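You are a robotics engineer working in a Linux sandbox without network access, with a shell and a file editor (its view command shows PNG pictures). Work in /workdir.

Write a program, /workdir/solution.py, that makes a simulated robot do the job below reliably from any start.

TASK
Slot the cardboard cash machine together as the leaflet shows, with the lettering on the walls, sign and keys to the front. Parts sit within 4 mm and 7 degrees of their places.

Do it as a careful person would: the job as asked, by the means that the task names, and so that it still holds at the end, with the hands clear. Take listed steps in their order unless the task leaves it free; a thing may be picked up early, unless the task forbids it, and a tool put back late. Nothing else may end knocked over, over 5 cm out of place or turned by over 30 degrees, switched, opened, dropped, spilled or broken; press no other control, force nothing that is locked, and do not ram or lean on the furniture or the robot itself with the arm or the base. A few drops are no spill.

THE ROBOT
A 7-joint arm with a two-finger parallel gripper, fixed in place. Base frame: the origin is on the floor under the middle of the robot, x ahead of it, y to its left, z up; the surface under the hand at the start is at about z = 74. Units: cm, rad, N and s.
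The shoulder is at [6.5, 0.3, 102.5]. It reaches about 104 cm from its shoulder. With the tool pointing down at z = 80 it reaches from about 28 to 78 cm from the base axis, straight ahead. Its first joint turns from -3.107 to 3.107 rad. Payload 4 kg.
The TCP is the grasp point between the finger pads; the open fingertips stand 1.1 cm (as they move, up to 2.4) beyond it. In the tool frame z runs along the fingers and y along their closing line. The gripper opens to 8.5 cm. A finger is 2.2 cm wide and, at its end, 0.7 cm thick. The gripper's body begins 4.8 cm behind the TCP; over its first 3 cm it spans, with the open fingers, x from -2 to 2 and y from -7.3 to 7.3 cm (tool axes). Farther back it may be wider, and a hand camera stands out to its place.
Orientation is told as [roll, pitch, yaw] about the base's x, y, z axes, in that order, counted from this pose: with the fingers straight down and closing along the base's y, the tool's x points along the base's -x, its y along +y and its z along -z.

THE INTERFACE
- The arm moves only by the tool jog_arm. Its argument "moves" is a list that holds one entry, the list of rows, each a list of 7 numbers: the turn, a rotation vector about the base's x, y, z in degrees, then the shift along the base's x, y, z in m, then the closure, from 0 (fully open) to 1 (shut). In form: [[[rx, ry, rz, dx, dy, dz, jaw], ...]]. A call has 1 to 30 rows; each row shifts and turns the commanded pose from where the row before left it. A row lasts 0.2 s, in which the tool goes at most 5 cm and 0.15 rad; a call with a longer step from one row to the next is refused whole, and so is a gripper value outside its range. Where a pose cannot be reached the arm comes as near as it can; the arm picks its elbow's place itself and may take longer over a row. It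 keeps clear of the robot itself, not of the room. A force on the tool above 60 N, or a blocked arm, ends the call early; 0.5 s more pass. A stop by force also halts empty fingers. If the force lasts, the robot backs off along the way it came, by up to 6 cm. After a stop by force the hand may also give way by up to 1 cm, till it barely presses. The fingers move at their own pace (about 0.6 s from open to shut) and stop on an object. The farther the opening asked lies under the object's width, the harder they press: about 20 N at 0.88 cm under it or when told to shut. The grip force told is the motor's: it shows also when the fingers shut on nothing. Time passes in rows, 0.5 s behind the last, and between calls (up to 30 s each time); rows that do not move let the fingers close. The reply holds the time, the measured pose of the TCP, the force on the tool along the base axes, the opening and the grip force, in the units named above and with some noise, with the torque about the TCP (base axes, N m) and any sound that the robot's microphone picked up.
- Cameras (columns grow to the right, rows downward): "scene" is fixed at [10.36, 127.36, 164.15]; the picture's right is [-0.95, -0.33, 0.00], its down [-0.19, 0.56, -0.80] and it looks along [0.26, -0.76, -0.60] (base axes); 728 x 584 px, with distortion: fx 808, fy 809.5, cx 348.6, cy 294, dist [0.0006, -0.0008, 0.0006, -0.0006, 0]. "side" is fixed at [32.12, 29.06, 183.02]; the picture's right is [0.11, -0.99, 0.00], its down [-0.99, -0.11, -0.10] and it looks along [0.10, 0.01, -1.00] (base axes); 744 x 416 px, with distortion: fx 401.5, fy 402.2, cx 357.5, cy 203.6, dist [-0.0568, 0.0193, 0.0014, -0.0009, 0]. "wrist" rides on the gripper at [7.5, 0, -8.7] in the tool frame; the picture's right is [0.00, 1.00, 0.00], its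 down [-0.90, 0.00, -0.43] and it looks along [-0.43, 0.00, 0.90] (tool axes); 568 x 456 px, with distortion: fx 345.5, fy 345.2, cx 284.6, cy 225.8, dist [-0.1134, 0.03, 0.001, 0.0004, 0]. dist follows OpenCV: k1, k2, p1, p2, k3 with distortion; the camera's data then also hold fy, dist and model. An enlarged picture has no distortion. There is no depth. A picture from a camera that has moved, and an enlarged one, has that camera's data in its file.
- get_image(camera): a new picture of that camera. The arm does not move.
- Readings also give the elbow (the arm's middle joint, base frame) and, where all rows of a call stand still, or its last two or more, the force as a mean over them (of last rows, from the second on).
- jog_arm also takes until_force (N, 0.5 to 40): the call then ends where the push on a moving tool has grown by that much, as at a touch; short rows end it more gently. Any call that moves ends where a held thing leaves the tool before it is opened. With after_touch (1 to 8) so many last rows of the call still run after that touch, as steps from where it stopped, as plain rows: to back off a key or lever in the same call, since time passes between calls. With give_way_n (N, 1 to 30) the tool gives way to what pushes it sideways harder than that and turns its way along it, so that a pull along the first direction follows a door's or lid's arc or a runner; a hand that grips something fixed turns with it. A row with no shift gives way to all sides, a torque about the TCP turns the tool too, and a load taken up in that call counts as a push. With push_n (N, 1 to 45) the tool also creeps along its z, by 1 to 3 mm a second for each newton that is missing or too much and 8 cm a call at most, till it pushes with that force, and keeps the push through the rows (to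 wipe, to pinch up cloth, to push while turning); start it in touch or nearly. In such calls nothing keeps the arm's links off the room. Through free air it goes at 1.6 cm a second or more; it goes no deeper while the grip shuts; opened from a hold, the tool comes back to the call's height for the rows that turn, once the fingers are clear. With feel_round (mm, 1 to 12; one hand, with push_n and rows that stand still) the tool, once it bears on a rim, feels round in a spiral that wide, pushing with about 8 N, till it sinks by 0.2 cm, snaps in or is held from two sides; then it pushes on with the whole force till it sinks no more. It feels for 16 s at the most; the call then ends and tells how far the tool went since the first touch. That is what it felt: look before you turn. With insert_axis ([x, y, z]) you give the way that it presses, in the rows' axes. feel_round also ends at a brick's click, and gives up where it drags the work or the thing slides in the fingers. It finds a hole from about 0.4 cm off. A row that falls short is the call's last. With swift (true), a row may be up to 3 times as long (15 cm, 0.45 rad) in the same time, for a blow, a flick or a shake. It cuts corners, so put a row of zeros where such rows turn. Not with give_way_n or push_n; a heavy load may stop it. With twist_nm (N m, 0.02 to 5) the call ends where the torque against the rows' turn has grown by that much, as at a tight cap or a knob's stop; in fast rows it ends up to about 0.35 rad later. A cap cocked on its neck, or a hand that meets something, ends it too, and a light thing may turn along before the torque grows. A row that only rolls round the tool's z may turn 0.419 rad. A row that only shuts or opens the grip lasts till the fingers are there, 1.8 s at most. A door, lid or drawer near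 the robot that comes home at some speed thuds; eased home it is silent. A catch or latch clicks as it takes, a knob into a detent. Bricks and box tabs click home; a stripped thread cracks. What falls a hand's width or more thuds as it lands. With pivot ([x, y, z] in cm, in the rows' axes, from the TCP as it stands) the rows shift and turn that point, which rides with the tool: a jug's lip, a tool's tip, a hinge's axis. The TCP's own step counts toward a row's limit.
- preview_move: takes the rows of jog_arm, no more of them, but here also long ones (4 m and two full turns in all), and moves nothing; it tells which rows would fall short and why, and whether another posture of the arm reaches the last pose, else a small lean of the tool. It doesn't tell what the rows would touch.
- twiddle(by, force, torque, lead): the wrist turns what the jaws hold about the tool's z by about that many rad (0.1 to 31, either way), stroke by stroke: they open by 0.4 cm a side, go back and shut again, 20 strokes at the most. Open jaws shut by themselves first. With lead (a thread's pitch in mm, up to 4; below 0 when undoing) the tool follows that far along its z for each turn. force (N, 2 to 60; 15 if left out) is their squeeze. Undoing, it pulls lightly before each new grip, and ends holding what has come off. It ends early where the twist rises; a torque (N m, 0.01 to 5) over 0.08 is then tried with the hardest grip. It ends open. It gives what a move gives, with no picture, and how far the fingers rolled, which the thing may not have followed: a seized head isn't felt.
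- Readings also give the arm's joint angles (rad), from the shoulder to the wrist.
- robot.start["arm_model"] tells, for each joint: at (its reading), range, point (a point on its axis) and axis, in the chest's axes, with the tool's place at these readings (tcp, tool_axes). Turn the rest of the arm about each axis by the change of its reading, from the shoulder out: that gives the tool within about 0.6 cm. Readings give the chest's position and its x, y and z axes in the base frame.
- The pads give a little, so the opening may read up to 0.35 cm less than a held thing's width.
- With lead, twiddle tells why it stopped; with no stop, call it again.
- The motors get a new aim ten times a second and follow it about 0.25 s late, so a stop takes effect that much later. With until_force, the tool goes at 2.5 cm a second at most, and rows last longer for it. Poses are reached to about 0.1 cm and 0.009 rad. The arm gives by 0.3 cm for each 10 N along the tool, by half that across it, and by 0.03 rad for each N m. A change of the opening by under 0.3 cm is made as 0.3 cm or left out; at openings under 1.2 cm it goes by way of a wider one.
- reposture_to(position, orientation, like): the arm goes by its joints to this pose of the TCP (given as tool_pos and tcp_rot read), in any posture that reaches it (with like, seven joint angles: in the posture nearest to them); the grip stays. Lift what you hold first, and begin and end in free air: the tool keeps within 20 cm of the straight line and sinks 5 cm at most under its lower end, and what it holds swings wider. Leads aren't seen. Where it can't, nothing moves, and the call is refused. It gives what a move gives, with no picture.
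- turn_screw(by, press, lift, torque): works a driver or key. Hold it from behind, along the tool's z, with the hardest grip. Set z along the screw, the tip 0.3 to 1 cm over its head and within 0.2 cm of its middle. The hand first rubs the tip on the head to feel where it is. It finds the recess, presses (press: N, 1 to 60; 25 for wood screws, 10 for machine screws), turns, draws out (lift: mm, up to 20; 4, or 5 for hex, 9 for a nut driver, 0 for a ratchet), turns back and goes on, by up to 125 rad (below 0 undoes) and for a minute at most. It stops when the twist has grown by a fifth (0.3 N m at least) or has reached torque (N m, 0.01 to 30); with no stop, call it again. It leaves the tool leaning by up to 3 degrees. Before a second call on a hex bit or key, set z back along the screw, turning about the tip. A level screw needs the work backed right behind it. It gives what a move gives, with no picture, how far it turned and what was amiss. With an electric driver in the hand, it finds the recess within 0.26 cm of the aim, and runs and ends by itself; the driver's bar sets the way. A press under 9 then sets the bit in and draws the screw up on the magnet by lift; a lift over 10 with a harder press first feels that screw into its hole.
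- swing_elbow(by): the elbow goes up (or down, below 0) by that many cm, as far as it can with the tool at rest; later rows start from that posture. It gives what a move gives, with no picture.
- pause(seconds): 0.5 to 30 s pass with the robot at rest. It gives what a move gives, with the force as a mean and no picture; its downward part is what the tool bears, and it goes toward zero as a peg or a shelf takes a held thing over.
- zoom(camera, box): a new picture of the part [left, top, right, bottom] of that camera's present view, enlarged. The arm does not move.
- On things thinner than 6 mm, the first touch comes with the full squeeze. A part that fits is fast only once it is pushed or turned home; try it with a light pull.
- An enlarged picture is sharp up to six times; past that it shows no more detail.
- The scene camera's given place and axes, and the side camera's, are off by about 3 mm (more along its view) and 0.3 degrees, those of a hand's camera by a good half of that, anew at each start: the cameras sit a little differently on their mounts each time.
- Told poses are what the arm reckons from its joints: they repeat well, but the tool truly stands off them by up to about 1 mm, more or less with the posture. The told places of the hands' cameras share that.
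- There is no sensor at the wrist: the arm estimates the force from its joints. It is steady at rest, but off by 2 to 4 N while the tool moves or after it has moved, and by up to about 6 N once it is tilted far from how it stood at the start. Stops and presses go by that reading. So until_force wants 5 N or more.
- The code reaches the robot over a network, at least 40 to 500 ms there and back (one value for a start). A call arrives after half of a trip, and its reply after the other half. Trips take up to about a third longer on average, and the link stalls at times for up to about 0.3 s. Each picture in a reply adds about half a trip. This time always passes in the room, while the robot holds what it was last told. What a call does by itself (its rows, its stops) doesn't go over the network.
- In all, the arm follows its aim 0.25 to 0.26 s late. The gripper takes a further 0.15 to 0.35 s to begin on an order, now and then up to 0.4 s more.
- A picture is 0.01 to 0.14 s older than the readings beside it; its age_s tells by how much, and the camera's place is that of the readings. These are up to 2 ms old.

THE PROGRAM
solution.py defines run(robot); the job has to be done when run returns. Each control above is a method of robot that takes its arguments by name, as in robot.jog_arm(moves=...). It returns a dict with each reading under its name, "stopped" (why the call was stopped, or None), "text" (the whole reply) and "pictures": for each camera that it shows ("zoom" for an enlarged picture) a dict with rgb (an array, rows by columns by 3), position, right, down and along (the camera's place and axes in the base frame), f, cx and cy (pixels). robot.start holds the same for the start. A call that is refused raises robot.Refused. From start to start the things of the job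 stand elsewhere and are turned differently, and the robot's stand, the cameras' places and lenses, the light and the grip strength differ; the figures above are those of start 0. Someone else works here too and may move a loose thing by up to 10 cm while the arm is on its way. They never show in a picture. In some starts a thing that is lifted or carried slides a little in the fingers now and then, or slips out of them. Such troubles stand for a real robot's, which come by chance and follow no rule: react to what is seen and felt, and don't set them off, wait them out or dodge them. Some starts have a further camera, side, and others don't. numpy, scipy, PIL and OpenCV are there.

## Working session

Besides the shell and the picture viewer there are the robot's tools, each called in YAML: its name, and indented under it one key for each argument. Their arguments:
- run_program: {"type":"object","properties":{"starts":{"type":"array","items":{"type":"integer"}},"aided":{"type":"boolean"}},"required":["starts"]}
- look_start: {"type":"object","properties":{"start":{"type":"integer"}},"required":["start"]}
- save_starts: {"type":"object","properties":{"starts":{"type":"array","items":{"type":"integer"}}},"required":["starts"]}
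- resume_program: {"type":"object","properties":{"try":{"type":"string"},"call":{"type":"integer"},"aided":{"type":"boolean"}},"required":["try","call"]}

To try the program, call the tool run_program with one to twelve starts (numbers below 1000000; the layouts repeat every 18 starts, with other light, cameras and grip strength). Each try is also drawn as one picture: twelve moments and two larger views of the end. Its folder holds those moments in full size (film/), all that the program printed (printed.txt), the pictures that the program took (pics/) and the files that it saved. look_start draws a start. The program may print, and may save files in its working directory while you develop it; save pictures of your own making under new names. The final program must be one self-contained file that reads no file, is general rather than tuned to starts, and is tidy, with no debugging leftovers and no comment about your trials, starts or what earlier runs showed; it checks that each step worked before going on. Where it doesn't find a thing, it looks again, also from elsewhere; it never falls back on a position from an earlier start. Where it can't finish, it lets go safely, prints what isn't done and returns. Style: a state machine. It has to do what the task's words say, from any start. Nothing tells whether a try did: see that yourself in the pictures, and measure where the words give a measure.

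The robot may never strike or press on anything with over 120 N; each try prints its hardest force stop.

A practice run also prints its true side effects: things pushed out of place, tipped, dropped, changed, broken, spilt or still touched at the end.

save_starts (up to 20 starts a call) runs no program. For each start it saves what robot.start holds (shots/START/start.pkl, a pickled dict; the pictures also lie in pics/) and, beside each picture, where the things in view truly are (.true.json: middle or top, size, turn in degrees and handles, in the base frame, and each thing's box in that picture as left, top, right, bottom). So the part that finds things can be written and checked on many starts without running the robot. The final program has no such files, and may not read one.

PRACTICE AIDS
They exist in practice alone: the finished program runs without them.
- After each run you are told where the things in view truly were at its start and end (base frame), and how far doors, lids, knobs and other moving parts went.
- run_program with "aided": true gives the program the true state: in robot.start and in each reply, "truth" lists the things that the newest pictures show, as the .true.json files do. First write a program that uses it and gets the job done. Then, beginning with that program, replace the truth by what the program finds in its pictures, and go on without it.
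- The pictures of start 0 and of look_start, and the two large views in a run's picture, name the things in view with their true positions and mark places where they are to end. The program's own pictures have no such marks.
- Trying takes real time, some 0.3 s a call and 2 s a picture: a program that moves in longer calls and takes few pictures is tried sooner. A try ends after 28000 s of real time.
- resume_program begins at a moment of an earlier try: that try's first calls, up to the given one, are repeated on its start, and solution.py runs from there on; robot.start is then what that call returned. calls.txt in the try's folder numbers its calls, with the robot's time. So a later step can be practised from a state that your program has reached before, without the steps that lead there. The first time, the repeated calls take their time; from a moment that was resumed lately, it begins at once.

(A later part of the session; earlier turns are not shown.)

```bash
cd /workdir && cat src/c_vision.py src/f_find.py
```

```text
# ----------------------------------------------------------------------------
# Pictures, and fitting shapes to their edges
# ----------------------------------------------------------------------------

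class View:
    """A picture with its camera. `mount` corrects the camera's told pose."""

    def __init__(self, picture, mount=None, hand=()):
        axes = np.array([picture[k] for k in ('right', 'down', 'along')], float).T
        self.told = pose(picture['position'], Rotation.from_matrix(axes).as_matrix())
        self.T = self.told if mount is None else self.told @ mount
        self.f = np.array([picture['f'], picture.get('fy', picture['f'])])
        self.centre = np.array([picture['cx'], picture['cy']])
        self.dist = picture.get('dist')
        self.rgb = cv2.GaussianBlur(np.asarray(picture['rgb'], np.float32), (0, 0), 0.7)
        self.size = np.array(self.rgb.shape[1::-1])
        self.hand = list(hand)

    @property
    def eye(self):
        return self.T[:3, 3]

    def project(self, points, T=None):
        p = apply(inv(self.T if T is None else T), points)
        xy = p[..., :2] / np.maximum(p[..., 2:], 1e-3)
        if self.dist is not None:
            k1, k2, p1, p2 = self.dist[:4]
            x, y = xy[..., 0], xy[..., 1]
            r2 = np.minimum(x * x + y * y, 2.0)
            xy = xy * (1 + k1 * r2 + k2 * r2 * r2)[..., None] + np.stack(
                [2 * p1 * x * y + p2 * (r2 + 2 * x * x), p1 * (r2 + 2 * y * y) + 2 * p2 * x * y], -1)
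        return xy * self.f + self.centre

    def onto(self, pixels, height):
        """The points at this height that the pixels show."""
        xy = (np.reshape(pixels, (-1, 2)) - self.centre) / self.f
        if self.dist is not None:
            xy = cv2.undistortPoints(xy[:, None], np.eye(3), np.array(self.dist, float))[:, 0]
        rays = np.c_[xy, np.ones(len(xy))] @ self.T[:3, :3].T
        return self.eye + rays * ((height - self.eye[2]) / rays[:, 2:])

    def shows(self, pixels, margin=3):
        return ((pixels > margin) & (pixels < self.size - 1 - margin)).all(-1)

    def sample(self, pixels, image=None):
        at = np.asarray(pixels, np.float32)
        return cv2.remap(self.rgb if image is None else image, at[..., 0], at[..., 1],
                         cv2.INTER_LINEAR, borderMode=cv2.BORDER_REPLICATE)

    def sees(self, points, bodies):
        """Which points are in the picture and hidden neither by a body nor by the hand."""
        seen = self.shows(self.project(points))
        for shape, T in [*bodies, *self.hand]:
            if seen.any():
                seen[seen] = ~shape.blocks(T, points[seen], self.eye)
        return seen


class Edges:
    """The picture's contrast across each visible edge point of a shape."""

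    def __init__(self, view, shape, T, basis, bodies, most):
        self.view = view
        p, along, n1, n2 = shape.edges.transpose(1, 0, 2)
        to_eye = unit(apply(inv(T), view.eye) - p)
        f1, f2 = (n1 * to_eye).sum(1), (n2 * to_eye).sum(1)
        outline = f1 * f2 < 0
        crease = (np.minimum(f1, f2) > 0.12) & ((n1 * n2).sum(1) < 0.75)
        i = np.flatnonzero((outline | crease) & (np.abs((along * to_eye).sum(1)) < 0.97))
        i = thinned(i[view.shows(view.project(apply(T, p[i])))], 3 * most)
        i = thinned(i[view.sees(apply(T, p[i]), [(shape, T), *bodies])], most)
        self.points = p[i]
        if not len(i):
            return
        self.pixels = view.project(apply(T, self.points))
        tangent = view.project(apply(T, self.points + 0.1 * along[i])) - self.pixels
        self.normals = unit(tangent[:, ::-1] * [1, -1])
        outward = view.project(apply(T, self.points + 0.05 * (n1 + n2)[i])) - self.pixels
        self.normals *= np.where((outward * self.normals).sum(1) < 0, -1, 1)[:, None]
        self.slopes = np.stack([self.offsets(T @ step(b * 0.05), self.pixels) / 0.05
                                for b in basis.T], 1)
        distance = norm(apply(T, self.points) - view.eye, axis=1)
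        self.noise = np.hypot(0.5, 0.01 * view.f[0] / distance)
        swell = ((self.pixels - self.pixels.mean(0)) * self.normals).sum(1) * (distance.mean() / 1500) ** 2
        self.flaws = np.c_[self.noise, swell, self.normals * view.f[0] * distance.mean() / 230000]
        self.blur = max(1.0, self.noise.mean())
        self.reach = int(np.clip(3 * np.percentile(norm(self.slopes, axis=1), 90), 6 * self.blur, 90))
        line = self.pixels[:, None] + np.arange(-self.reach - 1, self.reach + 2)[:, None] \
            * self.normals[:, None]
        profile = np.mean([view.sample(line + s * tangent[:, None]) for s in (-1, -0.5, 0, 0.5, 1)], 0)
        change = norm(profile[:, 2:] - profile[:, :-2], axis=2)
        self.contrast = change / (profile[:, 1:-1].mean(2) + 60) * view.shows(line[:, 1:-1], 1)
        self.response = self.contrast / (self.contrast + 0.12)

    def offsets(self, T, pixels):
        return ((self.view.project(apply(T, self.points)) - pixels) * self.normals).sum(1)

    def score(self, trials, blur):
        """The summed response for each trial error of the pose."""
        r = self.response
        if blur > 1:
            r = cv2.GaussianBlur(maximum_filter1d(r, int(blur) | 1, axis=1), (0, 1), blur / 2)
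        at = np.clip(np.rint(self.slopes @ trials.T) + self.reach, 0, 2 * self.reach).astype(int)
        return np.take_along_axis(r, at, 1).sum(0)

    def peaks(self, expected, width):
        """The offset and the strength of the best edge near each expected offset."""
        c = self.contrast
        left, mid, right = c[:, :-2], c[:, 1:-1], c[:, 2:]
        at = np.arange(1, 2 * self.reach) - self.reach \
            + 0.5 * (left - right) / np.minimum(left - 2 * mid + right, -1e-6)
        strength = self.response[:, 1:-1] * ((mid >= left) & (mid > right) & (mid > 0.035))
        worth = strength * np.exp(-0.5 * ((at - expected[:, None]) / width) ** 2)
        rows, best = np.arange(len(c)), worth.argmax(1)
        return at[rows, best], worth[rows, best]


class Fit:
    """A shape's pose, refined from a guess so that its edges meet those in the views.

    basis: the guess's likely errors, in the shape's frame (see spread).
    support: the share of the visible edge points that found an edge. merit: how well they did.
    strain: how far the pose had to move. doubt: what is left of the basis after the fit.
    seed: above 0, the search sets out from a random pose.
    """

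    def __init__(self, shape, guess, basis, views, bodies=(), most=260, seed=0):
        rng = np.random.default_rng(seed)
        total = rng.normal(size=basis.shape[1]) * 0.8 * (seed > 0)
        self.T, self.support, self.merit, self.count, self.doubt = guess @ step(basis @ total), 0.0, 0.0, 0, basis
        self.strain, self.matches = 0.0, []
        for scale in (1.0, 0.25, 0.0):
            sets = [Edges(v, shape, self.T, basis * max(scale, 0.05), bodies, most) for v in views]
            sets = [s for s in sets if len(s.points)]
            if not sets:
                return
            u = self.search(sets, total, scale, rng) if scale else np.zeros_like(total)
            u = self.settle(sets, u, total, max(scale, 0.05), basis)
            total += u * max(scale, 0.05)
            self.T = self.T @ step(basis @ u * max(scale, 0.05))
        self.strain = 0.002 * total @ total

    @classmethod
    def best(cls, *arguments):
        """The best of several fits that set out from different poses."""
        return max((cls(*arguments, seed=seed) for seed in range(8)), key=lambda fit: fit.merit - fit.strain)

    @staticmethod
    def search(sets, total, scale, rng):
        """Sample poses, ever closer round the best ones."""
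        count = sum(len(s.points) for s in sets)
        size = np.median(np.concatenate([norm(s.slopes, axis=1) for s in sets]))
        best = np.zeros((1, len(total)))
        for width in (1.2, 0.5, 0.22, 0.1, 0.05):
            trials = best[rng.integers(len(best), size=700)] + width * rng.normal(size=(700, len(total)))
            trials = np.vstack([best, trials])
            score = sum(s.score(trials, 0.4 * width * size) for s in sets) / count
            score -= 0.004 * ((total + scale * trials) ** 2).sum(1)
            best = trials[np.argsort(-score)[:24 if width > 0.2 else 6]]
        return best[0]

    def settle(self, sets, u, total, scale, basis):
        """Weighted least squares on the nearest edges.

        Each view may see the shape a little fat, and a far one a little scaled and shifted.
        """
        n, extra = len(u), np.zeros(4 * len(sets))
        own = np.repeat(np.eye(len(sets)), [len(s.points) for s in sets], 0)
        noise = np.concatenate([s.noise for s in sets])
        slopes = np.hstack([np.vstack([s.slopes for s in sets]), block_diag(*(s.flaws for s in sets))])
        trust = 1 / noise ** 2 / (own @ np.maximum(1, own.sum(0) / 50))
        prior = np.r_[np.full(n, scale), extra + 1]
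        u = np.r_[u, extra]
        for width in (2.5, 1.8, 1.3, 1.3, 1.3):
            expected = np.split(slopes @ u, np.cumsum(own.sum(0)).astype(int)[:-1])
            found = [s.peaks(e, width * s.blur) for s, e in zip(sets, expected)]
            at, worth = (np.concatenate(v) for v in zip(*found))
            weighted = slopes.T * worth * trust
            hessian = weighted @ slopes + np.diag(prior ** 2)
            u = np.linalg.solve(hessian, weighted @ at - np.r_[scale * total, extra])
        self.count, self.support, self.merit = len(at), np.mean(worth > 0.15), worth.mean()
        self.doubt = basis * scale @ np.linalg.cholesky(np.linalg.inv(hessian)[:n, :n])
        self.matches = [(s.view, s.points, s.pixels + s.normals * a[:, None], s.normals, w)
                        for s, (a, w) in zip(sets, found)]
        return u[:n]


def calibrate(sightings, T, pads):
    """The base's pose and the correction of the hand camera's mount.

    sightings: (view, fit) of the base from several sides; pads: (view, fit, tool pose).
    """
    def error(view, fit, body, mount, shift, degrees):
        d = unstep(inv(fit.T) @ view.T @ inv(view.told @ mount) @ body)
        noise = np.hstack([fit.doubt, spread(shift, degrees, pivot=apply(inv(fit.T), view.eye))])
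        return np.linalg.solve(np.linalg.cholesky(noise @ noise.T), d)

    def misfit(d):
        body, mount = T @ step(d[:6]), step(d[6:])
        return np.concatenate([*(error(v, f, body, mount, 0.05, 0.06) for v, f in sightings),
                               *(error(v, f, tool, mount, 0.015, 0.1) for v, f, tool in pads),
                               unstep(body)[3:5] / 0.0005, d[6:9] / 0.3, d[9:] / 0.005])

    d = least_squares(misfit, np.zeros(12), loss='soft_l1', f_scale=2, x_scale=[1, 1, 1, .03, .03, .03] * 2).x
    return T @ step(d[:6]), step(d[6:])



# ----------------------------------------------------------------------------
# Finding things
# ----------------------------------------------------------------------------

def racked():
    """The kit as it is laid out on its mat, in its own frame."""
    return [(BASE, np.eye(4)), (CUTTING_MAT, np.eye(4)), *((p.shape, p.rack) for p in PARTS if p.rack is not None)]


def find_kit(view):
    """The kit's rough pose, from the blue mat with the brown base on it."""
    xs, ys = np.arange(-70.0, 130), np.arange(-130.0, 130)
    ground = np.stack([*np.meshgrid(xs, ys), np.full((len(ys), len(xs)), SURFACE + 1.5)], -1)
    pixels = view.project(ground)
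    rgb = view.sample(pixels) + 8
    blue = np.log(rgb[..., 2] / rgb[..., 0])
    shown = view.shows(pixels)
    blue = (shown & (blue > np.mean(np.percentile(blue[shown], (80, 99.3))))).astype(np.float32)
    around = np.stack([*np.meshgrid(np.arange(-50.0, 51), np.arange(-50.0, 51)), np.zeros((101, 101))], -1)
    guesses = []
    for heading in range(0, 360, 3):
        p = around @ turn(Z, heading)

        def inside(shape, margin):
            return ((p > shape.low - margin) & (p < shape.high + margin))[..., :2].all(-1)

        template = 3.0 * inside(CUTTING_MAT, 0) - 2.0 * inside(CUTTING_MAT, 8) - 4.0 * inside(BASE, 0)
        _, score, _, (i, j) = cv2.minMaxLoc(cv2.matchTemplate(blue, template.astype(np.float32), cv2.TM_CCORR))
        guesses.append((-score, xs[i + 50], ys[j + 50], heading))
    kit, fits = Group(racked()), []
    for _, x, y, heading in sorted(guesses)[:4]:
        guess = pose((x, y, SURFACE - TABLE), turn(Z, heading))
        rough = Fit(kit, guess, spread((1.5, 1.5, 0.2), (0.1, 0.1, 3)), [view], most=700)
        fits.append(Fit(kit, rough.T, spread(0.3, (0.2, 0.2, 0.4)), [view], most=700))
    return max(fits, key=lambda fit: fit.support)


# Ranges of log(red / green), log(blue / green) and log(brightness), counted from the mat's colour.
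COLOURS = {
    'red': ((0.52, 9), (-0.55, 0.25), (-1.3, 9)),
    'yellow': ((0.15, 0.55), (-9, -0.72), (-0.8, 9)),
    'green': ((-0.4, 0.14), (-9, -0.75), (-0.3, 9)),
    'mint': ((-0.05, 0.17), (-0.65, -0.3), (-0.9, 9)),
    'blue': ((-9, -0.1), (-0.1, 0.4), (0.0, 9)),
    'teal': ((-0.06, 0.17), (-0.36, -0.13), (-0.6, 9)),
    'purple': ((0.25, 0.9), (0.1, 9), (-1.2, 9)),
    'orange': ((0.45, 1.1), (-1.1, -0.45), (-0.9, 9)),
    'card': ((0.22, 0.62), (-0.85, -0.36), (-1.3, 9)),
    'white': ((0.06, 0.33), (-0.38, -0.12), (-0.5, 9)),
    'metal': ((0.08, 0.42), (-0.42, -0.04), (-9, 9)),
}


class Clues:
    """What a view shows of parts that are looked for: colours, and edges that no known body accounts for."""

    def __init__(self, view, kit, bodies):
        self.view, self.kit, self.bodies = view, kit, bodies
        logs = np.log(view.rgb + 8)
        tone = np.stack([logs[..., 0] - logs[..., 1], logs[..., 2] - logs[..., 1], logs.max(2)], -1)
        ground = apply(kit, grid(CUTTING_MAT.low, CUTTING_MAT.high, 1.0, MAT))
        pixels = view.project(ground)[view.sees(ground, bodies)]
        mat = view.sample(pixels[None], tone)[0] if len(pixels) else np.zeros((0, 3))
        mat = mat[mat[:, 1] - mat[:, 0] > 0.15]
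        self.tone = tone - (np.median(mat, 0) if len(mat) > 10 else (-0.14, 0.17, 4.8))
        self.per_cm = view.f[0] / norm(view.onto(view.size / 2, kit[2, 3] + MAT) - view.eye)
        self.tint, self.new_tint, self.lines = map(lru_cache(None), (self.tint, self.new_tint, self.lines))

    def tint(self, colour):
        """How well each pixel goes with a colour, from -1 to 1."""
        low, high = np.array(COLOURS[colour]).T
        fits = (np.minimum(self.tone - low, high - self.tone).min(2) / 0.04).clip(-1, 1)
        return (np.minimum(fits, self.standing_out()) if colour == 'white' else fits).astype(np.float32)

    def new_tint(self, colour):
        """The same, without what the known bodies explain. Beyond the mat, much looks like card."""
        def cover(points, value):
            cv2.fillConvexPoly(most, cv2.convexHull(self.view.project(points).clip(-9e3, 9e3).astype(np.int32)), value)

        most = np.full_like(self.tint(colour), colour != 'card')
        around = apply(self.kit, grid(CUTTING_MAT.low - 2, CUTTING_MAT.high + 2, 1.0, MAT))
        cover(around[apply(inv(self.view.T), around)[:, 2] > 5], 1)
        for shape, T in self.bodies[2:]:
            for prism in (p for p in shape.prisms if p.colour == colour):
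                cover(apply(T, Shape(prism).corners), 0)
        return np.minimum(self.tint(colour), most)

    def standing_out(self):
        """How much brighter each pixel is than any long stretch of the picture that it lies in."""
        light = self.tone[..., 2].astype(np.float32)
        small = cv2.resize(light, None, fx=4 / self.per_cm, fy=4 / self.per_cm, interpolation=cv2.INTER_AREA)
        ground = np.full_like(small, -9)
        for a in np.radians(np.arange(0, 180, 15)):
            dx, dy = round(14 * np.cos(a)), round(14 * np.sin(a))
            line = cv2.line(np.zeros((29, 29), np.uint8), (14 - dx, 14 - dy), (14 + dx, 14 + dy), 1)
            ground = np.maximum(ground, cv2.morphologyEx(small, cv2.MORPH_OPEN, line))
        return ((light - cv2.resize(ground, light.shape[::-1]) - 0.05) / 0.08).clip(-0.1, 1)

    @cached_property
    def new_edges(self):
        """The strength of unexplained edges in eight directions, at 8 pixels a centimetre."""
        scale = 8 / self.per_cm
        rgb = cv2.resize(self.view.rgb, None, fx=scale, fy=scale, interpolation=cv2.INTER_AREA)
        dx, dy = (cv2.Sobel(rgb, -1, k, 1 - k) / 4 / (rgb.mean(2, keepdims=True) + 60) for k in (1, 0))
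        across = np.array([norm(dy * np.cos(a) - dx * np.sin(a), axis=2) for a in np.arange(8) * np.pi / 8])
        contrast = (across - 1.5 * np.roll(across, 4, 0) - 0.02).clip(0)
        unknown, points = np.ones(rgb.shape[:2], np.float32), Group(self.bodies[1:]).edges[:, 0]
        for pixel in self.view.project(points[self.view.sees(points, self.bodies)]) * scale:
            cv2.circle(unknown, pixel.astype(int).tolist(), 2, 0, -1)
        return (contrast / (contrast + 0.08) * unknown).astype(np.float32)

    def lines(self, slack):
        """The new edges, widened by so many pixels."""
        disc = cv2.getStructuringElement(cv2.MORPH_ELLIPSE, (2 * slack + 1,) * 2)
        wide = np.array([cv2.GaussianBlur(cv2.dilate(e, disc), (0, 0), slack / 2) for e in self.new_edges])
        return wide - 0.5 * wide.mean(0)

    def match(self, shape, poses, tint):
        """For each pose: the share of the shape's skin that shows its colour, less the share that does not."""
        rows, colours = shape.skin
        chosen = thinned(np.flatnonzero(colours != 'any'), 160)
        (points, normals), colours = rows[chosen].transpose(1, 0, 2), colours[chosen]
        R, p = poses[:, :3, :3], poses[:, :3, 3]
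        facing = (np.einsum('nij,ni->nj', R, unit(self.view.eye - p)) @ normals.T).clip(0)
        pixels = self.view.project(points @ R.transpose(0, 2, 1) + p[:, None])
        facing *= self.view.shows(pixels) * np.where(np.isin(colours, ('green', 'blue')), 3, 1)
        return sum((self.view.sample(pixels[:, colours == c], tint(c)) * facing[:, colours == c]).sum(1)
                   for c in set(colours)) * 4 / len(points)

    def outline(self, shape, poses, slack):
        """For each pose: how well new edges run along the shape's outline."""
        p, along, n1, n2 = thinned(shape.edges, 499).transpose(1, 0, 2)
        to_eye = np.einsum('nij,ni->nj', poses[:, :3, :3], self.view.eye - poses[:, :3, 3])
        n, i = thinned(np.argwhere((to_eye @ n1.T) * (to_eye @ n2.T) < 0), 50 * len(poses)).T
        a, b = (self.view.project(np.einsum('nij,nj->ni', poses[n, :3, :3], q) + poses[n, :3, 3])
                for q in (p[i], p[i] + 0.1 * along[i]))
        lines, shown = self.lines(slack), self.view.shows(a)
        u, v = (a * shown[:, None] * 8 / self.per_cm).astype(int).clip(0, np.array(lines.shape[:0:-1]) - 1).T
        found = lines[np.rint(np.arctan2(*(b - a).T[::-1]) * 8 / np.pi).astype(int) % 8, v, u] * shown
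        return np.bincount(n, found, len(poses)) / np.bincount(n, minlength=len(poses)).clip(1)


def grid(low, high, spacing, z):
    x, y = np.meshgrid(*(np.arange(low[i], high[i], spacing) for i in (0, 1)))
    return np.c_[x.ravel(), y.ravel(), np.full(x.size, z)]


ATTITUDES = [np.eye(3), turn(Y, 90), turn(X, 90), turn(Y, -90), turn(X, -90), turn(X, 180)]


class Relief:
    """The heights, in the kit's frame, on which a part can come to rest: the table, the mat and the bodies."""

    def __init__(self, kit, bodies):
        self.heights = np.full((640, 640), TABLE, np.float32)
        for shape, T in bodies:
            if shape is not ROOM:
                points = apply(inv(kit) @ T, np.vstack([shape.edges[:, 0], shape.skin[0][:, 0]]))
                np.maximum.at(self.heights, self.cells(points), points[:, 2])
        self.heights = cv2.morphologyEx(self.heights, cv2.MORPH_CLOSE, np.ones((7, 7)))

    @staticmethod
    def cells(points):
        return tuple((4 * points[..., k] + 320).astype(int).clip(0, 639) for k in (0, 1))

    def under(self, points):
        return self.heights[self.cells(points)]

    def rest(self, shape, poses, tilts=()):
        """The poses lowered till the shape touches, and tilted by these angles where that lets it sink."""
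        points = np.vstack([thinned(shape.edges[:, 0], 120), thinned(shape.skin[0][:, 0], 80)]) - shape.middle

        def lowered(R):
            arms = points @ R.transpose(0, 2, 1)
            needs = self.under(arms + poses[:, None, :3, 3]) - arms[..., 2]
            return arms, needs, needs.max(1)

        poses = poses @ pose(shape.middle)
        arms, needs, poses[:, 2, 3] = lowered(poses[:, :3, :3])
        for angle in np.radians(tilts):
            bearing = (needs - poses[:, 2:3, 3] + angle * points.std()).clip(0)
            axes = unit(np.cross(np.einsum('nk,nki->ni', bearing, arms), Z))
            R = Rotation.from_rotvec(angle * axes).as_matrix() @ poses[:, :3, :3]
            tried = lowered(R)
            lower = tried[2] < poses[:, 2, 3]
            for old, new in zip((poses[:, :3, :3], arms, needs, poses[:, 2, 3]), (R, *tried)):
                old[lower] = new[lower]
        return poses @ pose(-shape.middle)


def spots(colour, height, clues, relief):
    """Places of the kit's frame that newly show a colour at a height above the relief, the likeliest first."""
    points = grid(CUTTING_MAT.low - 14, CUTTING_MAT.high + 14, 0.5, 0)
    points[:, 2] = relief.under(points) + height
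    total, seen = np.zeros(len(points)), np.zeros(len(points))
    for c in clues:
        fits = c.new_tint(colour).clip(0)
        peak = cv2.GaussianBlur(fits, (0, 0), 0.6 * c.per_cm) - cv2.blur(fits, (int(14 * c.per_cm),) * 2)
        pixels = c.view.project(apply(c.kit, points))
        shown = c.view.shows(pixels)
        total[shown] += peak[tuple(pixels[shown].astype(int).T[::-1])]
        seen += shown
    worth = total / (seen + 0.7)
    points, found = points[np.argsort(-worth)[:np.sum(worth > 0.06)]], []
    while len(points) and len(found) < 3:
        found.append(points[0])
        points = points[norm((points - points[0])[:, :2], axis=1) > 3]
    return found


def guesses(shape, attitude, spot, doubt, clues, relief):
    """Resting poses that best explain the clues, with the origin of the attitude within a doubt of a spot."""
    rng, kit = np.random.default_rng(0), clues[0].kit
    around = apply(kit, spot + doubt * np.array([X, -X, Y, -Y, 0 * Z]))
    clues = sorted(clues, key=lambda c: -c.view.sees(around, c.bodies).sum() - c.per_cm / 100)[:4]

    def scattered(poses, copies, shift, lean, twist):
        poses = np.repeat(poses, copies, 0)
        turns = rng.normal(size=(len(poses), 3)) * np.radians([lean, lean, twist])
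        poses[:, :3, :3] = Rotation.from_rotvec(turns).as_matrix() @ poses[:, :3, :3]
        poses[:, :2, 3] += rng.normal(size=(len(poses), 2)) * shift
        return poses

    poses = np.array([pose(spot, turn(Z, heading)) @ attitude for heading in range(0, 360, 15)])
    fine = 25 / norm(shape.high - shape.low)
    for copies, shift, lean, twist, tilts, slack, kept in (
            (round(45 * doubt), doubt, 3, 7, (25, 15, 8, 4), 5, 40), (20, 0.6, 6, 2 * fine, (8, 4, 2), 3, 16),
            (25, 0.25, 3, fine, (3, 1.5), 2, 10), (25, 0.1, 1.5, 0.4 * fine, (1,), 1, 3)):
        poses = relief.rest(shape, np.vstack([poses, scattered(poses, copies, shift, lean, twist)]), tilts)
        score = sum(c.match(shape, kit @ poses, c.new_tint).clip(0) + 2 * c.outline(shape, kit @ poses, slack)
                    for c in clues)
        order, best = np.argsort(-score), []
        while len(order) and len(best) < kept:
            best.append(order[0])
            order = order[norm((poses[order] - poses[order[0]]) * (4, 4, 4, 1), axis=(1, 2)) > 0.8]
        poses = poses[best]
    return list(zip(score[best], kit @ poses))


def likeness(shape, fit, clues):
    """How well a fitted shape agrees with the views, in its edges and in its colours: about 1 at best."""
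    matches = sorted(c.match(shape, fit.T[None], c.tint)[0] for c in clues)
    return fit.support * np.interp(np.mean(matches[-2:]), (-0.3, 0.15, 1.5), (0, 0.9, 1.2))


def search(shape, clues, sites):
    """Poses of a shape that lies where its colours show or near one of the sites, each with its likeness."""
    kit, bodies, views = clues[0].kit, clues[0].bodies, [c.view for c in clues]
    relief, obstacles = Relief(kit, bodies), Obstacles(bodies)
    rows, colours = shape.skin
    for R in ATTITUDES:
        on_top = colours[rows[:, 1] @ R[2] > 0.5]
        colour = next(c for c in COLOURS if c in (colours if set(on_top) == {'any'} else on_top))
        patch = rows[colours == colour, 0] @ R.T
        attitude = pose(-np.r_[patch[:, :2].mean(0), 0], R)
        height = np.percentile(patch[:, 2], 70) - (shape.corners @ R.T)[:, 2].min()
        seeds = [(spot, max(0.9, 0.5 * norm(patch[:, :2].std(0)))) for spot in spots(colour, height, clues, relief)]
        found = [g for spot, doubt in seeds + [(site, 4.5) for site in sites]
                 for g in guesses(shape, attitude, spot, doubt, clues, relief)]
        for _, T in sorted(found, key=lambda g: -g[0])[:3]:
            rough = Fit(shape, T, spread(0.25, 6), views, bodies, 120)
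            fit = Fit(shape, rough.T, spread(0.1, 3), views, bodies, 120)
            if obstacles.gap(shape, fit.T, 0.1) > -0.4:
                yield likeness(shape, fit, clues) + 0.05 * (R is ATTITUDES[0]), fit.T
```

```bash
cd /workdir && cat src/g_job.py src/z_run.py
```

```text
# ----------------------------------------------------------------------------
# What is known of the work
# ----------------------------------------------------------------------------

class Bench:
    """The kit's pose, and each part's pose in the kit's frame, kept up to date by looking."""

    def __init__(self, arm, eyes):
        self.arm, self.eyes = arm, eyes
        self.kit = None
        self.at = {p: p.rack for p in PARTS if p.rack is not None}
        self.fitted, self.lost = [], {}

    def bodies(self, *without, kit=None):
        """Everything that is known to stand on the table, with its pose."""
        kit = self.kit if kit is None else kit
        return [(shape, kit) for shape in (ROOM, CUTTING_MAT, FIXTURES, BASE)] \
            + [(p.shape, kit @ T) for p, T in self.at.items() if p not in without]

    def loose(self):
        return [p for p, T in self.at.items() if p not in self.fitted and not in_rack(p, T)]

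    def lose(self, part):
        self.lost[part] = [self.at.pop(part)]

    def set_scene_camera(self, views):
        fit = Fit(Group(racked()), self.kit, spread(0.4, 0.3, pivot=apply(inv(self.kit), views[0].eye)),
                  views, most=500)
        self.eyes.mounts['scene'] = inv(views[0].told) @ self.kit @ inv(fit.T) @ views[0].T

    def find(self, parts, views):
        """Search the views for parts whose poses are not known, first where they last were."""
        tints = [Tints(view, self.kit, self.bodies()) for view in views]
        for part in parts:
            sightings = (self.sight(part, at, tints) for at in self.lost.get(part, ()))
            T = next((T for T in sightings if T is not None), None)
            if T is None:
                T = search(part, tints, self.kit, self.bodies())
            if T is not None:
                self.at[part] = levelled(part.shape, inv(self.kit) @ T)
                self.lost.pop(part, None)

    def check_loose(self, view, without):
        """Forget the loose parts that the view shows to be gone from their places."""
        tints = Tints(view, self.kit, self.bodies())
        for part in self.loose():
            T, others = self.kit @ self.at[part], self.bodies(part)
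            points = apply(T, thinned(part.shape.edges[:, 0], 60))
            if part is not without and view.sees(points, others).mean() > 0.8:
                fit = Fit(part.shape, T, spread(0.15, 2), [view], others, 120)
                if likeness(part.shape, fit, [tints]) < 0.45:
                    self.lose(part)

    def sight(self, part, at, tints):
        """The pose of a part that was last seen at a pose of the kit's frame, or None if it is not there."""
        shape, T, views = part.shape, self.kit @ at, [t.view for t in tints]
        if in_rack(part, at):
            lean = (4 if shape is CARD else 0.6) * np.abs(np.cross(Z, shape.prisms[0].axes[2]))
            bases = [spread((0.13, 0.13, 0.06), lean + (0.3, 0.3, 0.7), pivot=shape.low[2] * Z)]
        else:
            level = np.abs(at[2, :3]).max() > 0.9999
            bases = [spread((s, s, 0.06 if level else 0.15), (0.2, 0.2, 8 * s) if level else 8 * s, at[:3, :3].T)
                     for s in (0.4, 0.15)]
        for basis in bases:
            fit = Fit.best(shape, T, basis, views, self.bodies(part))
            T = fit.T
        return T if (likeness(shape, fit, tints) if part.rack is None else fit.support - 0.22) > 0.5 else None

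    def close_up(self, part, T):
        """Views of a part near its place, and the pose of the kit that they show there."""
        point = part.place[:3, 3] + part.shape.low[2] * Z
        around, corners = np.array([X, -X, Y, -Y]), apply(T, part.shape.corners)
        wrist, scene = (self.eyes.look(name, np.vstack([corners, apply(self.kit, point + part.ways[0][0] + r * around)]))
                        for name, r in (('wrist', 6.5), ('scene', 4.5)))
        firm = [p for p in self.fitted if p.rack is not None and p.shape not in (ROLLER, CARD)]
        frame = Group([(BASE, np.eye(4)), *((p.shape, p.place) for p in firm)])
        others = [(p.shape, self.kit @ at) for p, at in self.at.items() if p not in (*firm, part)]
        others.append((part.shape, T))
        fit = Fit(frame, self.kit, spread((0.15, 0.15, 0.08), (0.08, 0.08, 0.15), pivot=point), [wrist], others, 500)
        kit = fit.T if fit.support > 0.5 else self.kit
        aside = Fit(frame, kit, spread(0.2, 0.1, pivot=point), [scene], others, 500)
        scene.T = kit @ inv(aside.T) @ scene.T
        if max(fit.support, aside.support) < 0.5:
            raise Setback('the machine is not where it was')
        return [wrist, scene] if aside.support > 0.6 and aside.count > 60 else [wrist], kit

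    def in_hand(self, part, T, views, kit):
        """The fit of a held part that was at the pose T. The pads set a thin part square, but not a wide one."""
        tool, bodies = inv(T) @ self.arm.tool, self.bodies(kit=kit)[3:]
        axes, middle = tool[:3, :3], apply(tool, (0, 0, tip(self.arm.width) - 0.8))

        def fitted(guess, shift, degrees):
            twist = 0.6 * degrees if self.arm.width > 1 else 0.15
            basis = spread((shift, 0.025, shift), (twist, degrees, twist), axes, middle)
            return Fit.best(part.shape, guess, basis, views, bodies)

        best = fitted(T, 0.08, 0.8)
        for shift, degrees in ((0.35, 4), (1.0, 12)):
            slid = fitted(fitted(T, shift, degrees).T, 0.08, 0.8)
            best = slid if slid.merit > best.merit + 0.04 else best
            if best.support > 0.8:
                break
        return best

    def seat(self, part, T, views, kit):
        """The kit's pose as it would be if the parts that take this one sat just in their places."""
        hosts = [p for p in self.fitted if p.name in part.hosts]
        if not hosts:
            return kit
        fit = Fit(Group((p.shape, p.place) for p in hosts), kit,
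                  spread((0.05, 0.07, 0.03), (0.05, 0.05, 0.2), pivot=part.place[:3, 3]), views,
                  [*self.bodies(part, *hosts, kit=kit)[3:], (part.shape, T)], 400)
        return fit.T if fit.support > 0.5 else kit


def in_rack(part, T):
    return part.rack is not None and all(np.less(apart(part.rack, T), (1.5, 12)))


def levelled(shape, T):
    """The pose made exact, if the shape lies nearly flat on what is under it."""
    k = np.abs(T[2, :3]).argmax()
    up = T[:3, k] * np.sign(T[2, k])
    flat = T @ np.eye(4)
    flat[:3, :3] = Rotation.align_vectors([Z], [up])[0].as_matrix() @ T[:3, :3]
    flat = resting(shape, flat[None])[0]
    return flat if up[2] > np.cos(np.radians(7)) and abs(flat[2, 3] - T[2, 3]) < 0.3 else T


def misplaced(part, T):
    """How far a pose in the kit's frame is from the part's place, as a share of what is allowed."""
    shift = norm(np.maximum((T - part.place)[:3, 3], (-np.inf, -np.inf, 0)))
    axis = {ROLL: 2, ROLLER: 1}.get(part.shape)
    angle = min(apart(part.place @ twin, T)[1] for twin in part.twins) if axis is None \
        else np.degrees(np.arccos(min(1, abs(T[axis, axis]))))
    return max(shift / 0.4, angle / 7)


class Hunt:
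    """The odds of where a seat truly lies along x and y, counted from where it was seen."""

    PLACES = 0.03 * np.arange(-20, 21)

    def __init__(self, gates):
        self.gates, self.play = gates, np.min(list(gates.values()), 0)
        r = np.hypot(*np.meshgrid(*(self.PLACES / max(0.06, 0.55 * p) for p in self.play), indexing='ij'))
        self.odds = np.exp(-0.5 * r ** 2) + 0.04 * np.exp(-0.5 * (r / 3) ** 2)

    def chances(self, aims, play):
        """Along one axis: the chance that the part goes in, for each aim and each place of the seat."""
        return expit((play - np.abs(np.subtract.outer(aims, self.PLACES))) / 0.025)

    def aim(self):
        along_x, along_y = (self.chances(self.PLACES, p) for p in self.play)
        i, j = np.unravel_index((along_x @ self.odds @ along_y.T).argmax(), self.odds.shape)
        return np.array([self.PLACES[i], self.PLACES[j], 0])

    def caught(self, at, height):
        """Learn from a try that ended at a height: it passed the gates above, and not the next one."""
        for gate, play in sorted(self.gates.items(), reverse=True):
            chance = np.outer(self.chances(at[0], play[0]), self.chances(at[1], play[1]))
            if gate < height + 0.8:
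                self.odds *= 1 - 0.9 * chance
                break
            self.odds *= 0.2 + chance


# ----------------------------------------------------------------------------
# The job, as a state machine: each state does one step and names the next
# ----------------------------------------------------------------------------

PATIENCE = 10
SLIDING = np.array([1, 0, 1, 0, 1, 0])


class Job:
    def __init__(self, robot):
        self.robot, self.arm = robot, Arm(robot)
        self.eyes, self.pilot = Eyes(robot, self.arm), Pilot(self.arm)
        self.bench = Bench(self.arm, self.eyes)
        self.part = self.grasp = self.held = self.goal = self.hunt = None
        self.staging, self.setbacks, self.looks, self.shunned = False, 0, 0, []

    def run(self, state):
        while state:
            try:
                state = state()
            except (Setback, self.robot.Refused) as trouble:
                print(f'{self.part.name if self.part else "survey"}: {trouble}')
                self.setbacks += 1
                state = None if state == self.finish else self.recover if self.setbacks < PATIENCE else self.finish

    # Moving

    def vantage(self, point, distance, heading=180):
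        """A pose for looking at a point of the kit."""
        kit = self.bench.kit
        ahead = np.degrees(np.arctan2(kit[1, 0], kit[0, 0]))
        return self.pilot.vantage(apply(kit, point), distance, ahead + heading, self.eyes.on_hand)

    def holding(self):
        return self.held is not None and self.arm.squeeze > 2 and self.arm.width > 0.12

    def check_hold(self):
        if not self.holding():
            raise Setback('it has slipped out of the fingers')

    def fly(self, goal, opening=OPEN, then=()):
        if self.held is None:
            self.arm.set_jaw(opening)
            movers = [(hand(round(opening, 1)), np.eye(4))]
        else:
            movers = [(hand(self.grasp.width), np.eye(4)), (self.part.shape, self.held)]
        if not self.pilot.fly(goal, Obstacles(self.bench.bodies()), movers, then):
            raise Setback('the arm was stopped on its way')

    def backed_off(self, tool, T):
        """The tool's pose drawn back until its fingers are clear of the part at the pose T."""
        part = Obstacles([(self.part.shape, T)])
        poses = [tool @ pose((0, 0, -back)) for back in np.arange(1.0, 10, 0.5)]
        return next((P for P in poses if room(part, 0, [P]) >= 0.5), poses[-1]) @ pose((0, 0, -1.2))

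    def way_out(self):
        """The direction in which the held part left where it was."""
        up = self.grasp.taken[:3, 2]
        return up if up[2] > 0.975 else Z

    def foot(self):
        """The middle of the held part's underside when it is at its goal, in its own frame."""
        low = apply(pose(R=self.goal[:3, :3]), self.part.shape.corners)[:, 2].min()
        return self.goal[:3, :3].T @ (low * Z)

    def offset(self):
        """Where the held part's foot is, counted from its goal."""
        return apply(self.arm.tool @ self.held, self.foot()) - apply(self.goal, self.foot())

    def engaged(self):
        """Whether the held part is so far into its seat that drawing it out might lift its neighbours."""
        offset = self.offset()
        return not self.staging and offset[2] < max(self.part.gates) - 0.8 \
            and norm(offset - along(self.grasp.way, offset[2])) < 0.7

    def steer(self, offsets, square=False, **options):
        """Take the held part's foot through offsets from its goal. square: also turn the part as it is to sit."""
        R = (self.goal if square else self.arm.tool @ self.held)[:3, :3]
        origin = apply(self.goal, self.foot()) - R @ self.foot()
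        free = self.arm.move(*(pose(origin + d, R) @ inv(self.held) for d in offsets), **options)
        self.check_hold()
        return free

    # Finding the work

    def survey(self):
        """Find the kit, and learn how the cameras truly sit."""
        bench, eyes = self.bench, self.eyes
        scene = eyes.look('scene') if self.setbacks else eyes.lenses['scene']
        fit = find_kit(scene)
        if fit.support < 0.6:
            raise Setback('the kit is not to be seen')
        bench.kit = pose(np.r_[fit.T[:2, 3], SURFACE - TABLE], turn(Z, np.degrees(unstep(fit.T)[5])))
        if self.arm.joints[1] < -0.3 or abs(self.arm.joints[2]) > 0.9:
            self.arm.reposture(self.vantage((-8, -15, 0), 40))
        sightings, pads = [], []
        for heading in (-90, 90, 180):
            self.fly(self.vantage((0, 0, 0), 27, heading))
            view = eyes.look('wrist', apply(bench.kit, BASE.corners))
            sightings.append((view, Fit(BASE, bench.kit, spread(0.6, 0.7), [view], most=500)))
        for prism in PADS.prisms:
            view = eyes.look('wrist', apply(self.arm.tool, Shape(prism).corners))
            view.hand = []
            basis = spread(0.3, 0.3, pivot=eyes.on_hand[:3, 3])
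            pads.append((view, Fit(PADS, self.arm.tool, basis, [view]), self.arm.tool))
        if min(fit.support for _, fit in sightings) < 0.6:
            raise Setback('the base is not clearly seen')
        bench.kit, eyes.mounts['wrist'] = calibrate(sightings, bench.kit, pads)
        bench.set_scene_camera([scene])
        return self.choose

    def choose(self):
        """Take up the next part of the leaflet."""
        left = [p for p in PARTS if p not in self.bench.fitted]
        if not left:
            return self.finish
        if left[0] is not self.part:
            self.part, self.setbacks, self.shunned = left[0], 0, []
        return self.plan if all(p in self.bench.at for p in left) else self.scan

    def scan(self):
        """Look for the missing parts: round where they last were, then along the table, ever further afield."""
        bench, views = self.bench, []
        rows = [(T[0, 3], T[1, 3] + np.array([-7, 7]), T[2, 3], 33) for T, *_ in bench.lost.values()]
        rows += [(-18, np.linspace(8, -42, 5), MAT, 31), *((x, np.linspace(-48, 42, 6), MAT, 44) for x in (-4, -26))]
        for x, stops, z, distance in rows:
            missing = [p for p in PARTS if p not in bench.at]
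            if not missing:
                break
            here = apply(inv(bench.kit), self.arm.tool[:3, 3])[1]
            for i, y in enumerate(stops if abs(here - stops[0]) < abs(here - stops[-1]) else stops[::-1]):
                self.fly(self.vantage((x, y, z), distance))
                views.append(self.eyes.look('wrist'))
                if i in (0, len(stops) - 1):
                    far = stops[np.argsort(-abs(stops - y))[[0, len(stops) // 2]]]
                    views.append(self.eyes.look('scene', apply(bench.kit, [(x + u, v + w, z) for u in (-9, 9)
                                                                           for v in far for w in (-5, 5)])))
            bench.find(missing, views)
        if self.part not in bench.at:
            raise Setback('it is nowhere to be seen')
        return self.plan

    # Taking a part

    def plan(self):
        """Choose a grasp that serves at the part's place too; failing that, one to set it down anew."""
        part, bench, chain = self.part, self.bench, self.arm.chain
        if misplaced(part, bench.at[part]) < 0.8:
            return self.verify
        here, bodies = bench.kit @ bench.at[part], bench.bodies(part)
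        places = [bench.kit @ part.place @ twin for twin in part.twins]
        takes = [here] + [tipped(chain, part, here)] * (in_rack(part, bench.at[part]) and part.shape in (SIDE, BACK))
        best, least = None, np.inf
        for extra, (way, taken) in enumerate((w, t) for w in part.ways for t in takes):
            grasp = choose_grasp(chain, part, here, taken, places, way @ bench.kit[:3, :3].T, bodies, self.shunned)
            if grasp and grasp.cost + 0.3 * extra < least:
                best, least = grasp, grasp.cost + 0.3 * extra
            if least < 1.7:
                break
        self.staging, self.grasp = best is None, best or self.regrasp(here, places, bodies)
        return self.approach

    def regrasp(self, here, places, bodies):
        """A grasp that sets the part down on a free spot from which it can be fitted."""
        part, kit, chain = self.part, self.bench.kit, self.arm.chain
        spots = grid(CUTTING_MAT.low + 4, CUTTING_MAT.high - 4, 1.0, MAT + 1)
        spot = spots[Obstacles(bodies[2:]).gaps(apply(kit, spots), 12.0).argmax()]
        lying = min(ATTITUDES, key=lambda R: norm(R[2] - here[2, :3]))
        for R in (np.eye(3), lying):
            for heading in range(0, 360, 45):
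                stage = kit @ resting(part.shape, pose(spot, turn(Z, heading) @ R)[None])[0]
                if choose_grasp(chain, part, stage, stage, places, part.ways[0] @ kit[:3, :3].T, bodies):
                    grasp = choose_grasp(chain, part, here, here, [stage], np.array([0.5 * Z, 0 * Z]), bodies)
                    if grasp:
                        return grasp
        raise Setback('there is no way to take hold of it')

    def approach(self):
        """Bring the open hand before the part, and see that all is as it was."""
        part, bench, grasp = self.part, self.bench, self.grasp
        here, tool = bench.kit @ bench.at[part], grasp.taken @ grasp.tool
        before = self.backed_off(tool, here)
        self.fly(self.arm.chain.within_reach(before, NEAREST - 0.5, FARTHEST + 0.2), grasp.opening,
                 [tool, shifted(tool, 2.5 * Z)])
        view = self.eyes.look('wrist', apply(here, 1.15 * part.shape.corners))
        seen = bench.sight(part, bench.at[part], [Tints(view, bench.kit, bench.bodies(part))])
        loose = [p for p in bench.loose() if p is not part]
        if loose:
            corners = np.vstack([apply(bench.kit @ bench.at[p], 1.3 * p.shape.corners) for p in loose])
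            bench.check_loose(self.eyes.look('scene', corners), part)
        if seen is None:
            bench.lose(part)
        gone = [p.name for p in (part, *loose) if p not in bench.at]
        if gone:
            raise Setback(f'the {gone[0]} is not where it was')
        shift, angle = apart(here, seen)
        if shift > 0.6 or angle > 6:
            bench.at[part] = inv(bench.kit) @ seen
            raise Setback('it has been shifted')
        grasp.taken = seen @ inv(here) @ grasp.taken
        return self.grip

    def grip(self):
        """Go in with care, close the fingers, and check what is between them."""
        arm, grasp = self.arm, self.grasp
        tool = grasp.taken @ grasp.tool
        back = -apply(inv(tool), arm.tool[:3, 3])[2]
        arm.move(tool @ pose((0, 0, 0.4 - back)))
        for goal in (tool @ pose((0, 0, -0.5)), tool):
            arm.move(goal, stride=0.45, until_force=7)
            if apart(arm.tool, goal)[0] > 0.35:
                raise Setback('the hand met something on its way in')
        if not arm.pinch(grasp.width):
            arm.grip(grasp.opening)
            raise Setback('the fingers did not close on it as they should')
        grasp.tool = grasp.tool @ step(unstep(inv(tool) @ arm.tool) * SLIDING)
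        self.held, self.goal, self.hunt, self.looks = inv(grasp.tool), grasp.goal, Hunt(self.part.gates), 0
        del self.bench.at[self.part]
        if self.engaged():
            return self.align
        arm.move(shifted(arm.tool, 1.8 * self.way_out()), stride=0.9)
        self.check_hold()
        return self.carry

    def carry(self):
        """Bring the part above its goal."""
        tool = self.goal @ inv(self.held)
        hover = self.grasp.way[0] + HOVER * Z - self.part.shy * self.bench.kit[:3, 0] * (not self.staging)
        self.fly(shifted(tool, hover), then=[shifted(tool, d) for d in self.grasp.way])
        self.check_hold()
        return self.insert if self.staging else self.align

    # Fitting it

    def align(self):
        """See how the part sits in the fingers and where its seat is."""
        part, bench, arm = self.part, self.bench, self.arm
        self.looks += 1
        if self.looks > 7:
            raise Setback('it does not go in')
        T = arm.tool @ inv(self.grasp.tool)
        views, kit = bench.close_up(part, T)
        fit = bench.in_hand(part, T, views, kit)
        if fit.support < 0.5:
            raise Setback('it is not in the fingers as it was taken')
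        self.held = inv(arm.tool) @ fit.T
        seat = bench.seat(part, fit.T, views, kit)
        self.goal = pose(apply(seat, part.place[:3, 3]), (seat @ inv(bench.kit) @ self.grasp.goal)[:3, :3])
        if part.shape in (ROLL, ROLLER):
            axis = 2 if part.shape is ROLL else 1
            lean = Rotation.align_vectors([self.goal[:3, axis]], [fit.T[:3, axis]])[0].as_matrix()
            self.goal[:3, :3] = lean @ fit.T[:3, :3]
        shift, angle = apart(T, fit.T)
        if shift > 0.35 or angle > 2.5:
            slide = unstep(self.held @ self.grasp.tool) * (SLIDING if self.grasp.width < 1 else 1)
            self.grasp.tool, self.hunt = self.grasp.tool @ inv(step(slide)), Hunt(part.gates)
        if (shift < 0.6 and angle < 4) or self.engaged():
            return self.insert
        self.steer([np.r_[self.offset()[:2], max(self.offset()[2], self.grasp.way[0, 2] + HOVER)]], True, stride=1)
        return self.align

    def line_up(self, aim):
        """Set the part square, just above the beginning of its way, or where it is if it is engaged."""
        way = self.grasp.way
        target = along(way, self.offset()[2] if self.engaged() else way[0, 2] + 0.45) + aim
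        for i in range(3):
            askew = apart(self.arm.tool @ self.held, self.goal)[1] > (0.35, 0.6, 1.0)[i]
            if askew or norm((self.offset() - target)[:2]) > 0.15 or i == 0:
                self.steer([target + 0.35 * Z, target], askew, stride=0.6)

    def press(self, aim, force, first=()):
        """Lower the part along its way until it bears on something. Tells how high above its goal it is."""
        way, offsets = self.grasp.way, list(first)
        while True:
            z = (offsets or [self.offset()])[-1][2]
            while z > -0.3 and len(offsets) < 20:
                z -= 0.3 if 0.9 < z < way[0, 2] - 0.6 else 0.15
                offsets.append(along(way, z) + aim)
            free = self.steer(offsets, until_force=force)
            if not free or z <= -0.3 or self.offset()[2] > z + 0.3:
                return self.offset()[2]
            offsets = []

    def sink(self, aim, first):
        """Press gently; where a bevel has taken the part, follow it more firmly. Tells the height that is left."""
        way = self.grasp.way
        height, before = self.press(aim, 6, first), np.inf
        while 0.15 < height < min(before - 0.15, way[0, 2] - 0.35):
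            height, before = self.press((self.offset() - along(way, height)) * (1, 1, 0), 9), height
        return height

    def insert(self):
        """Lower the part. Where it catches, lift it a little and try where the seat is then likeliest."""
        way, axes, first = self.grasp.way, self.bench.kit[:3, :3], []
        aim = axes @ self.hunt.aim()
        self.line_up(aim)
        for _ in range(3):
            height = self.sink(aim, first)
            if height < np.clip(0.42 * way[0, 2], 0.2, 0.55):
                return self.release
            self.hunt.caught(axes.T @ (self.offset() - along(way, height)), height)
            aim = axes @ self.hunt.aim()
            first = [self.offset() + 0.3 * Z, along(way, height + 0.4) + aim]
        if self.staging:
            return self.release
        self.steer([self.offset() + (0.3 if self.engaged() else 0.9) * Z], stride=0.8)
        return self.align

    def withdraw(self):
        """Lift the held part back along its way, until it is clear of its seat."""
        way, now = self.grasp.way, self.offset()
        aside = now - along(way, now[2])
        self.steer([point + aside for point in (*way[::-1], way[0] + 0.8 * Z) if point[2] > now[2]] or [now], stride=0.8)

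    def release(self):
        """Let go of the part and draw the hand back."""
        arm, T = self.arm, self.arm.tool @ self.held
        arm.grip(self.grasp.release)
        self.held = None
        self.bench.at[self.part] = inv(self.bench.kit) @ T
        arm.move(self.backed_off(arm.tool, T), stride=1.5)
        return self.plan if self.staging else self.verify

    def verify(self):
        """See that the part sits in its place."""
        part, bench = self.part, self.bench
        views, kit = bench.close_up(part, bench.kit @ bench.at[part])
        fit = Fit.best(part.shape, kit @ bench.at[part], spread(0.15, 1.5), views, bench.bodies(part, kit=kit)[3:])
        if fit.support < 0.8 or fit.merit < 0.48:
            bench.lose(part)
            raise Setback('it is not where it was let go')
        bench.at[part] = inv(kit) @ fit.T
        if misplaced(part, bench.at[part]) > 0.8:
            raise Setback('it does not sit in its place')
        bench.fitted.append(part)
        return self.choose

    # Setbacks, and the end

    def recover(self):
        """After a setback: free the hand, and take the part up afresh."""
        arm, bench = self.arm, self.bench
        if self.part is None:
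            return self.survey
        if self.setbacks > 1 and self.grasp:
            self.shunned.append(self.grasp.tool)
        if self.holding():
            return self.release if self.engaged() else self.set_down if self.staging else self.put_back
        if self.held is not None:
            last = arm.tool @ self.held
            near = [T for T in (self.grasp.taken, self.goal) if norm((T - last)[:2, 3]) < 6]
            bench.lost[self.part] = [inv(bench.kit) @ T for T in (*near, last)]
        self.held = self.grasp = None
        arm.set_jaw(min(OPEN, arm.width + 0.6))
        arm.move(arm.tool, arm.tool @ pose((0, 0, -4)), stride=1.5)
        return self.choose

    def put_back(self):
        """Take the held part back to where it came from."""
        grasp = self.grasp
        if norm(self.offset()[:2]) < 3:
            self.withdraw()
        self.goal, self.hunt, self.staging = grasp.taken, Hunt({1: (0.1, 0.1)}), True
        grasp.way, grasp.release = np.outer((1, 0), self.way_out()), grasp.opening
        return self.carry

    def set_down(self):
        """Lower the held part until it bears on something."""
        self.arm.move(shifted(self.arm.tool, (SURFACE - self.arm.tool[2, 3]) * Z), stride=0.4, until_force=6)
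        return self.release

    def finish(self):
        """Leave the hand empty and clear of the work."""
        if self.holding():
            self.set_down()()
        self.held = None
        if self.bench.kit is not None:
            self.fly(self.vantage((0, 0, 8), 38))


def run(robot):
    job = Job(robot)
    job.run(job.survey)
    left = [part.name for part in PARTS if part not in job.bench.fitted]
    print('Not fitted: ' + ', '.join(left) if left else 'The cash machine is together.')
```

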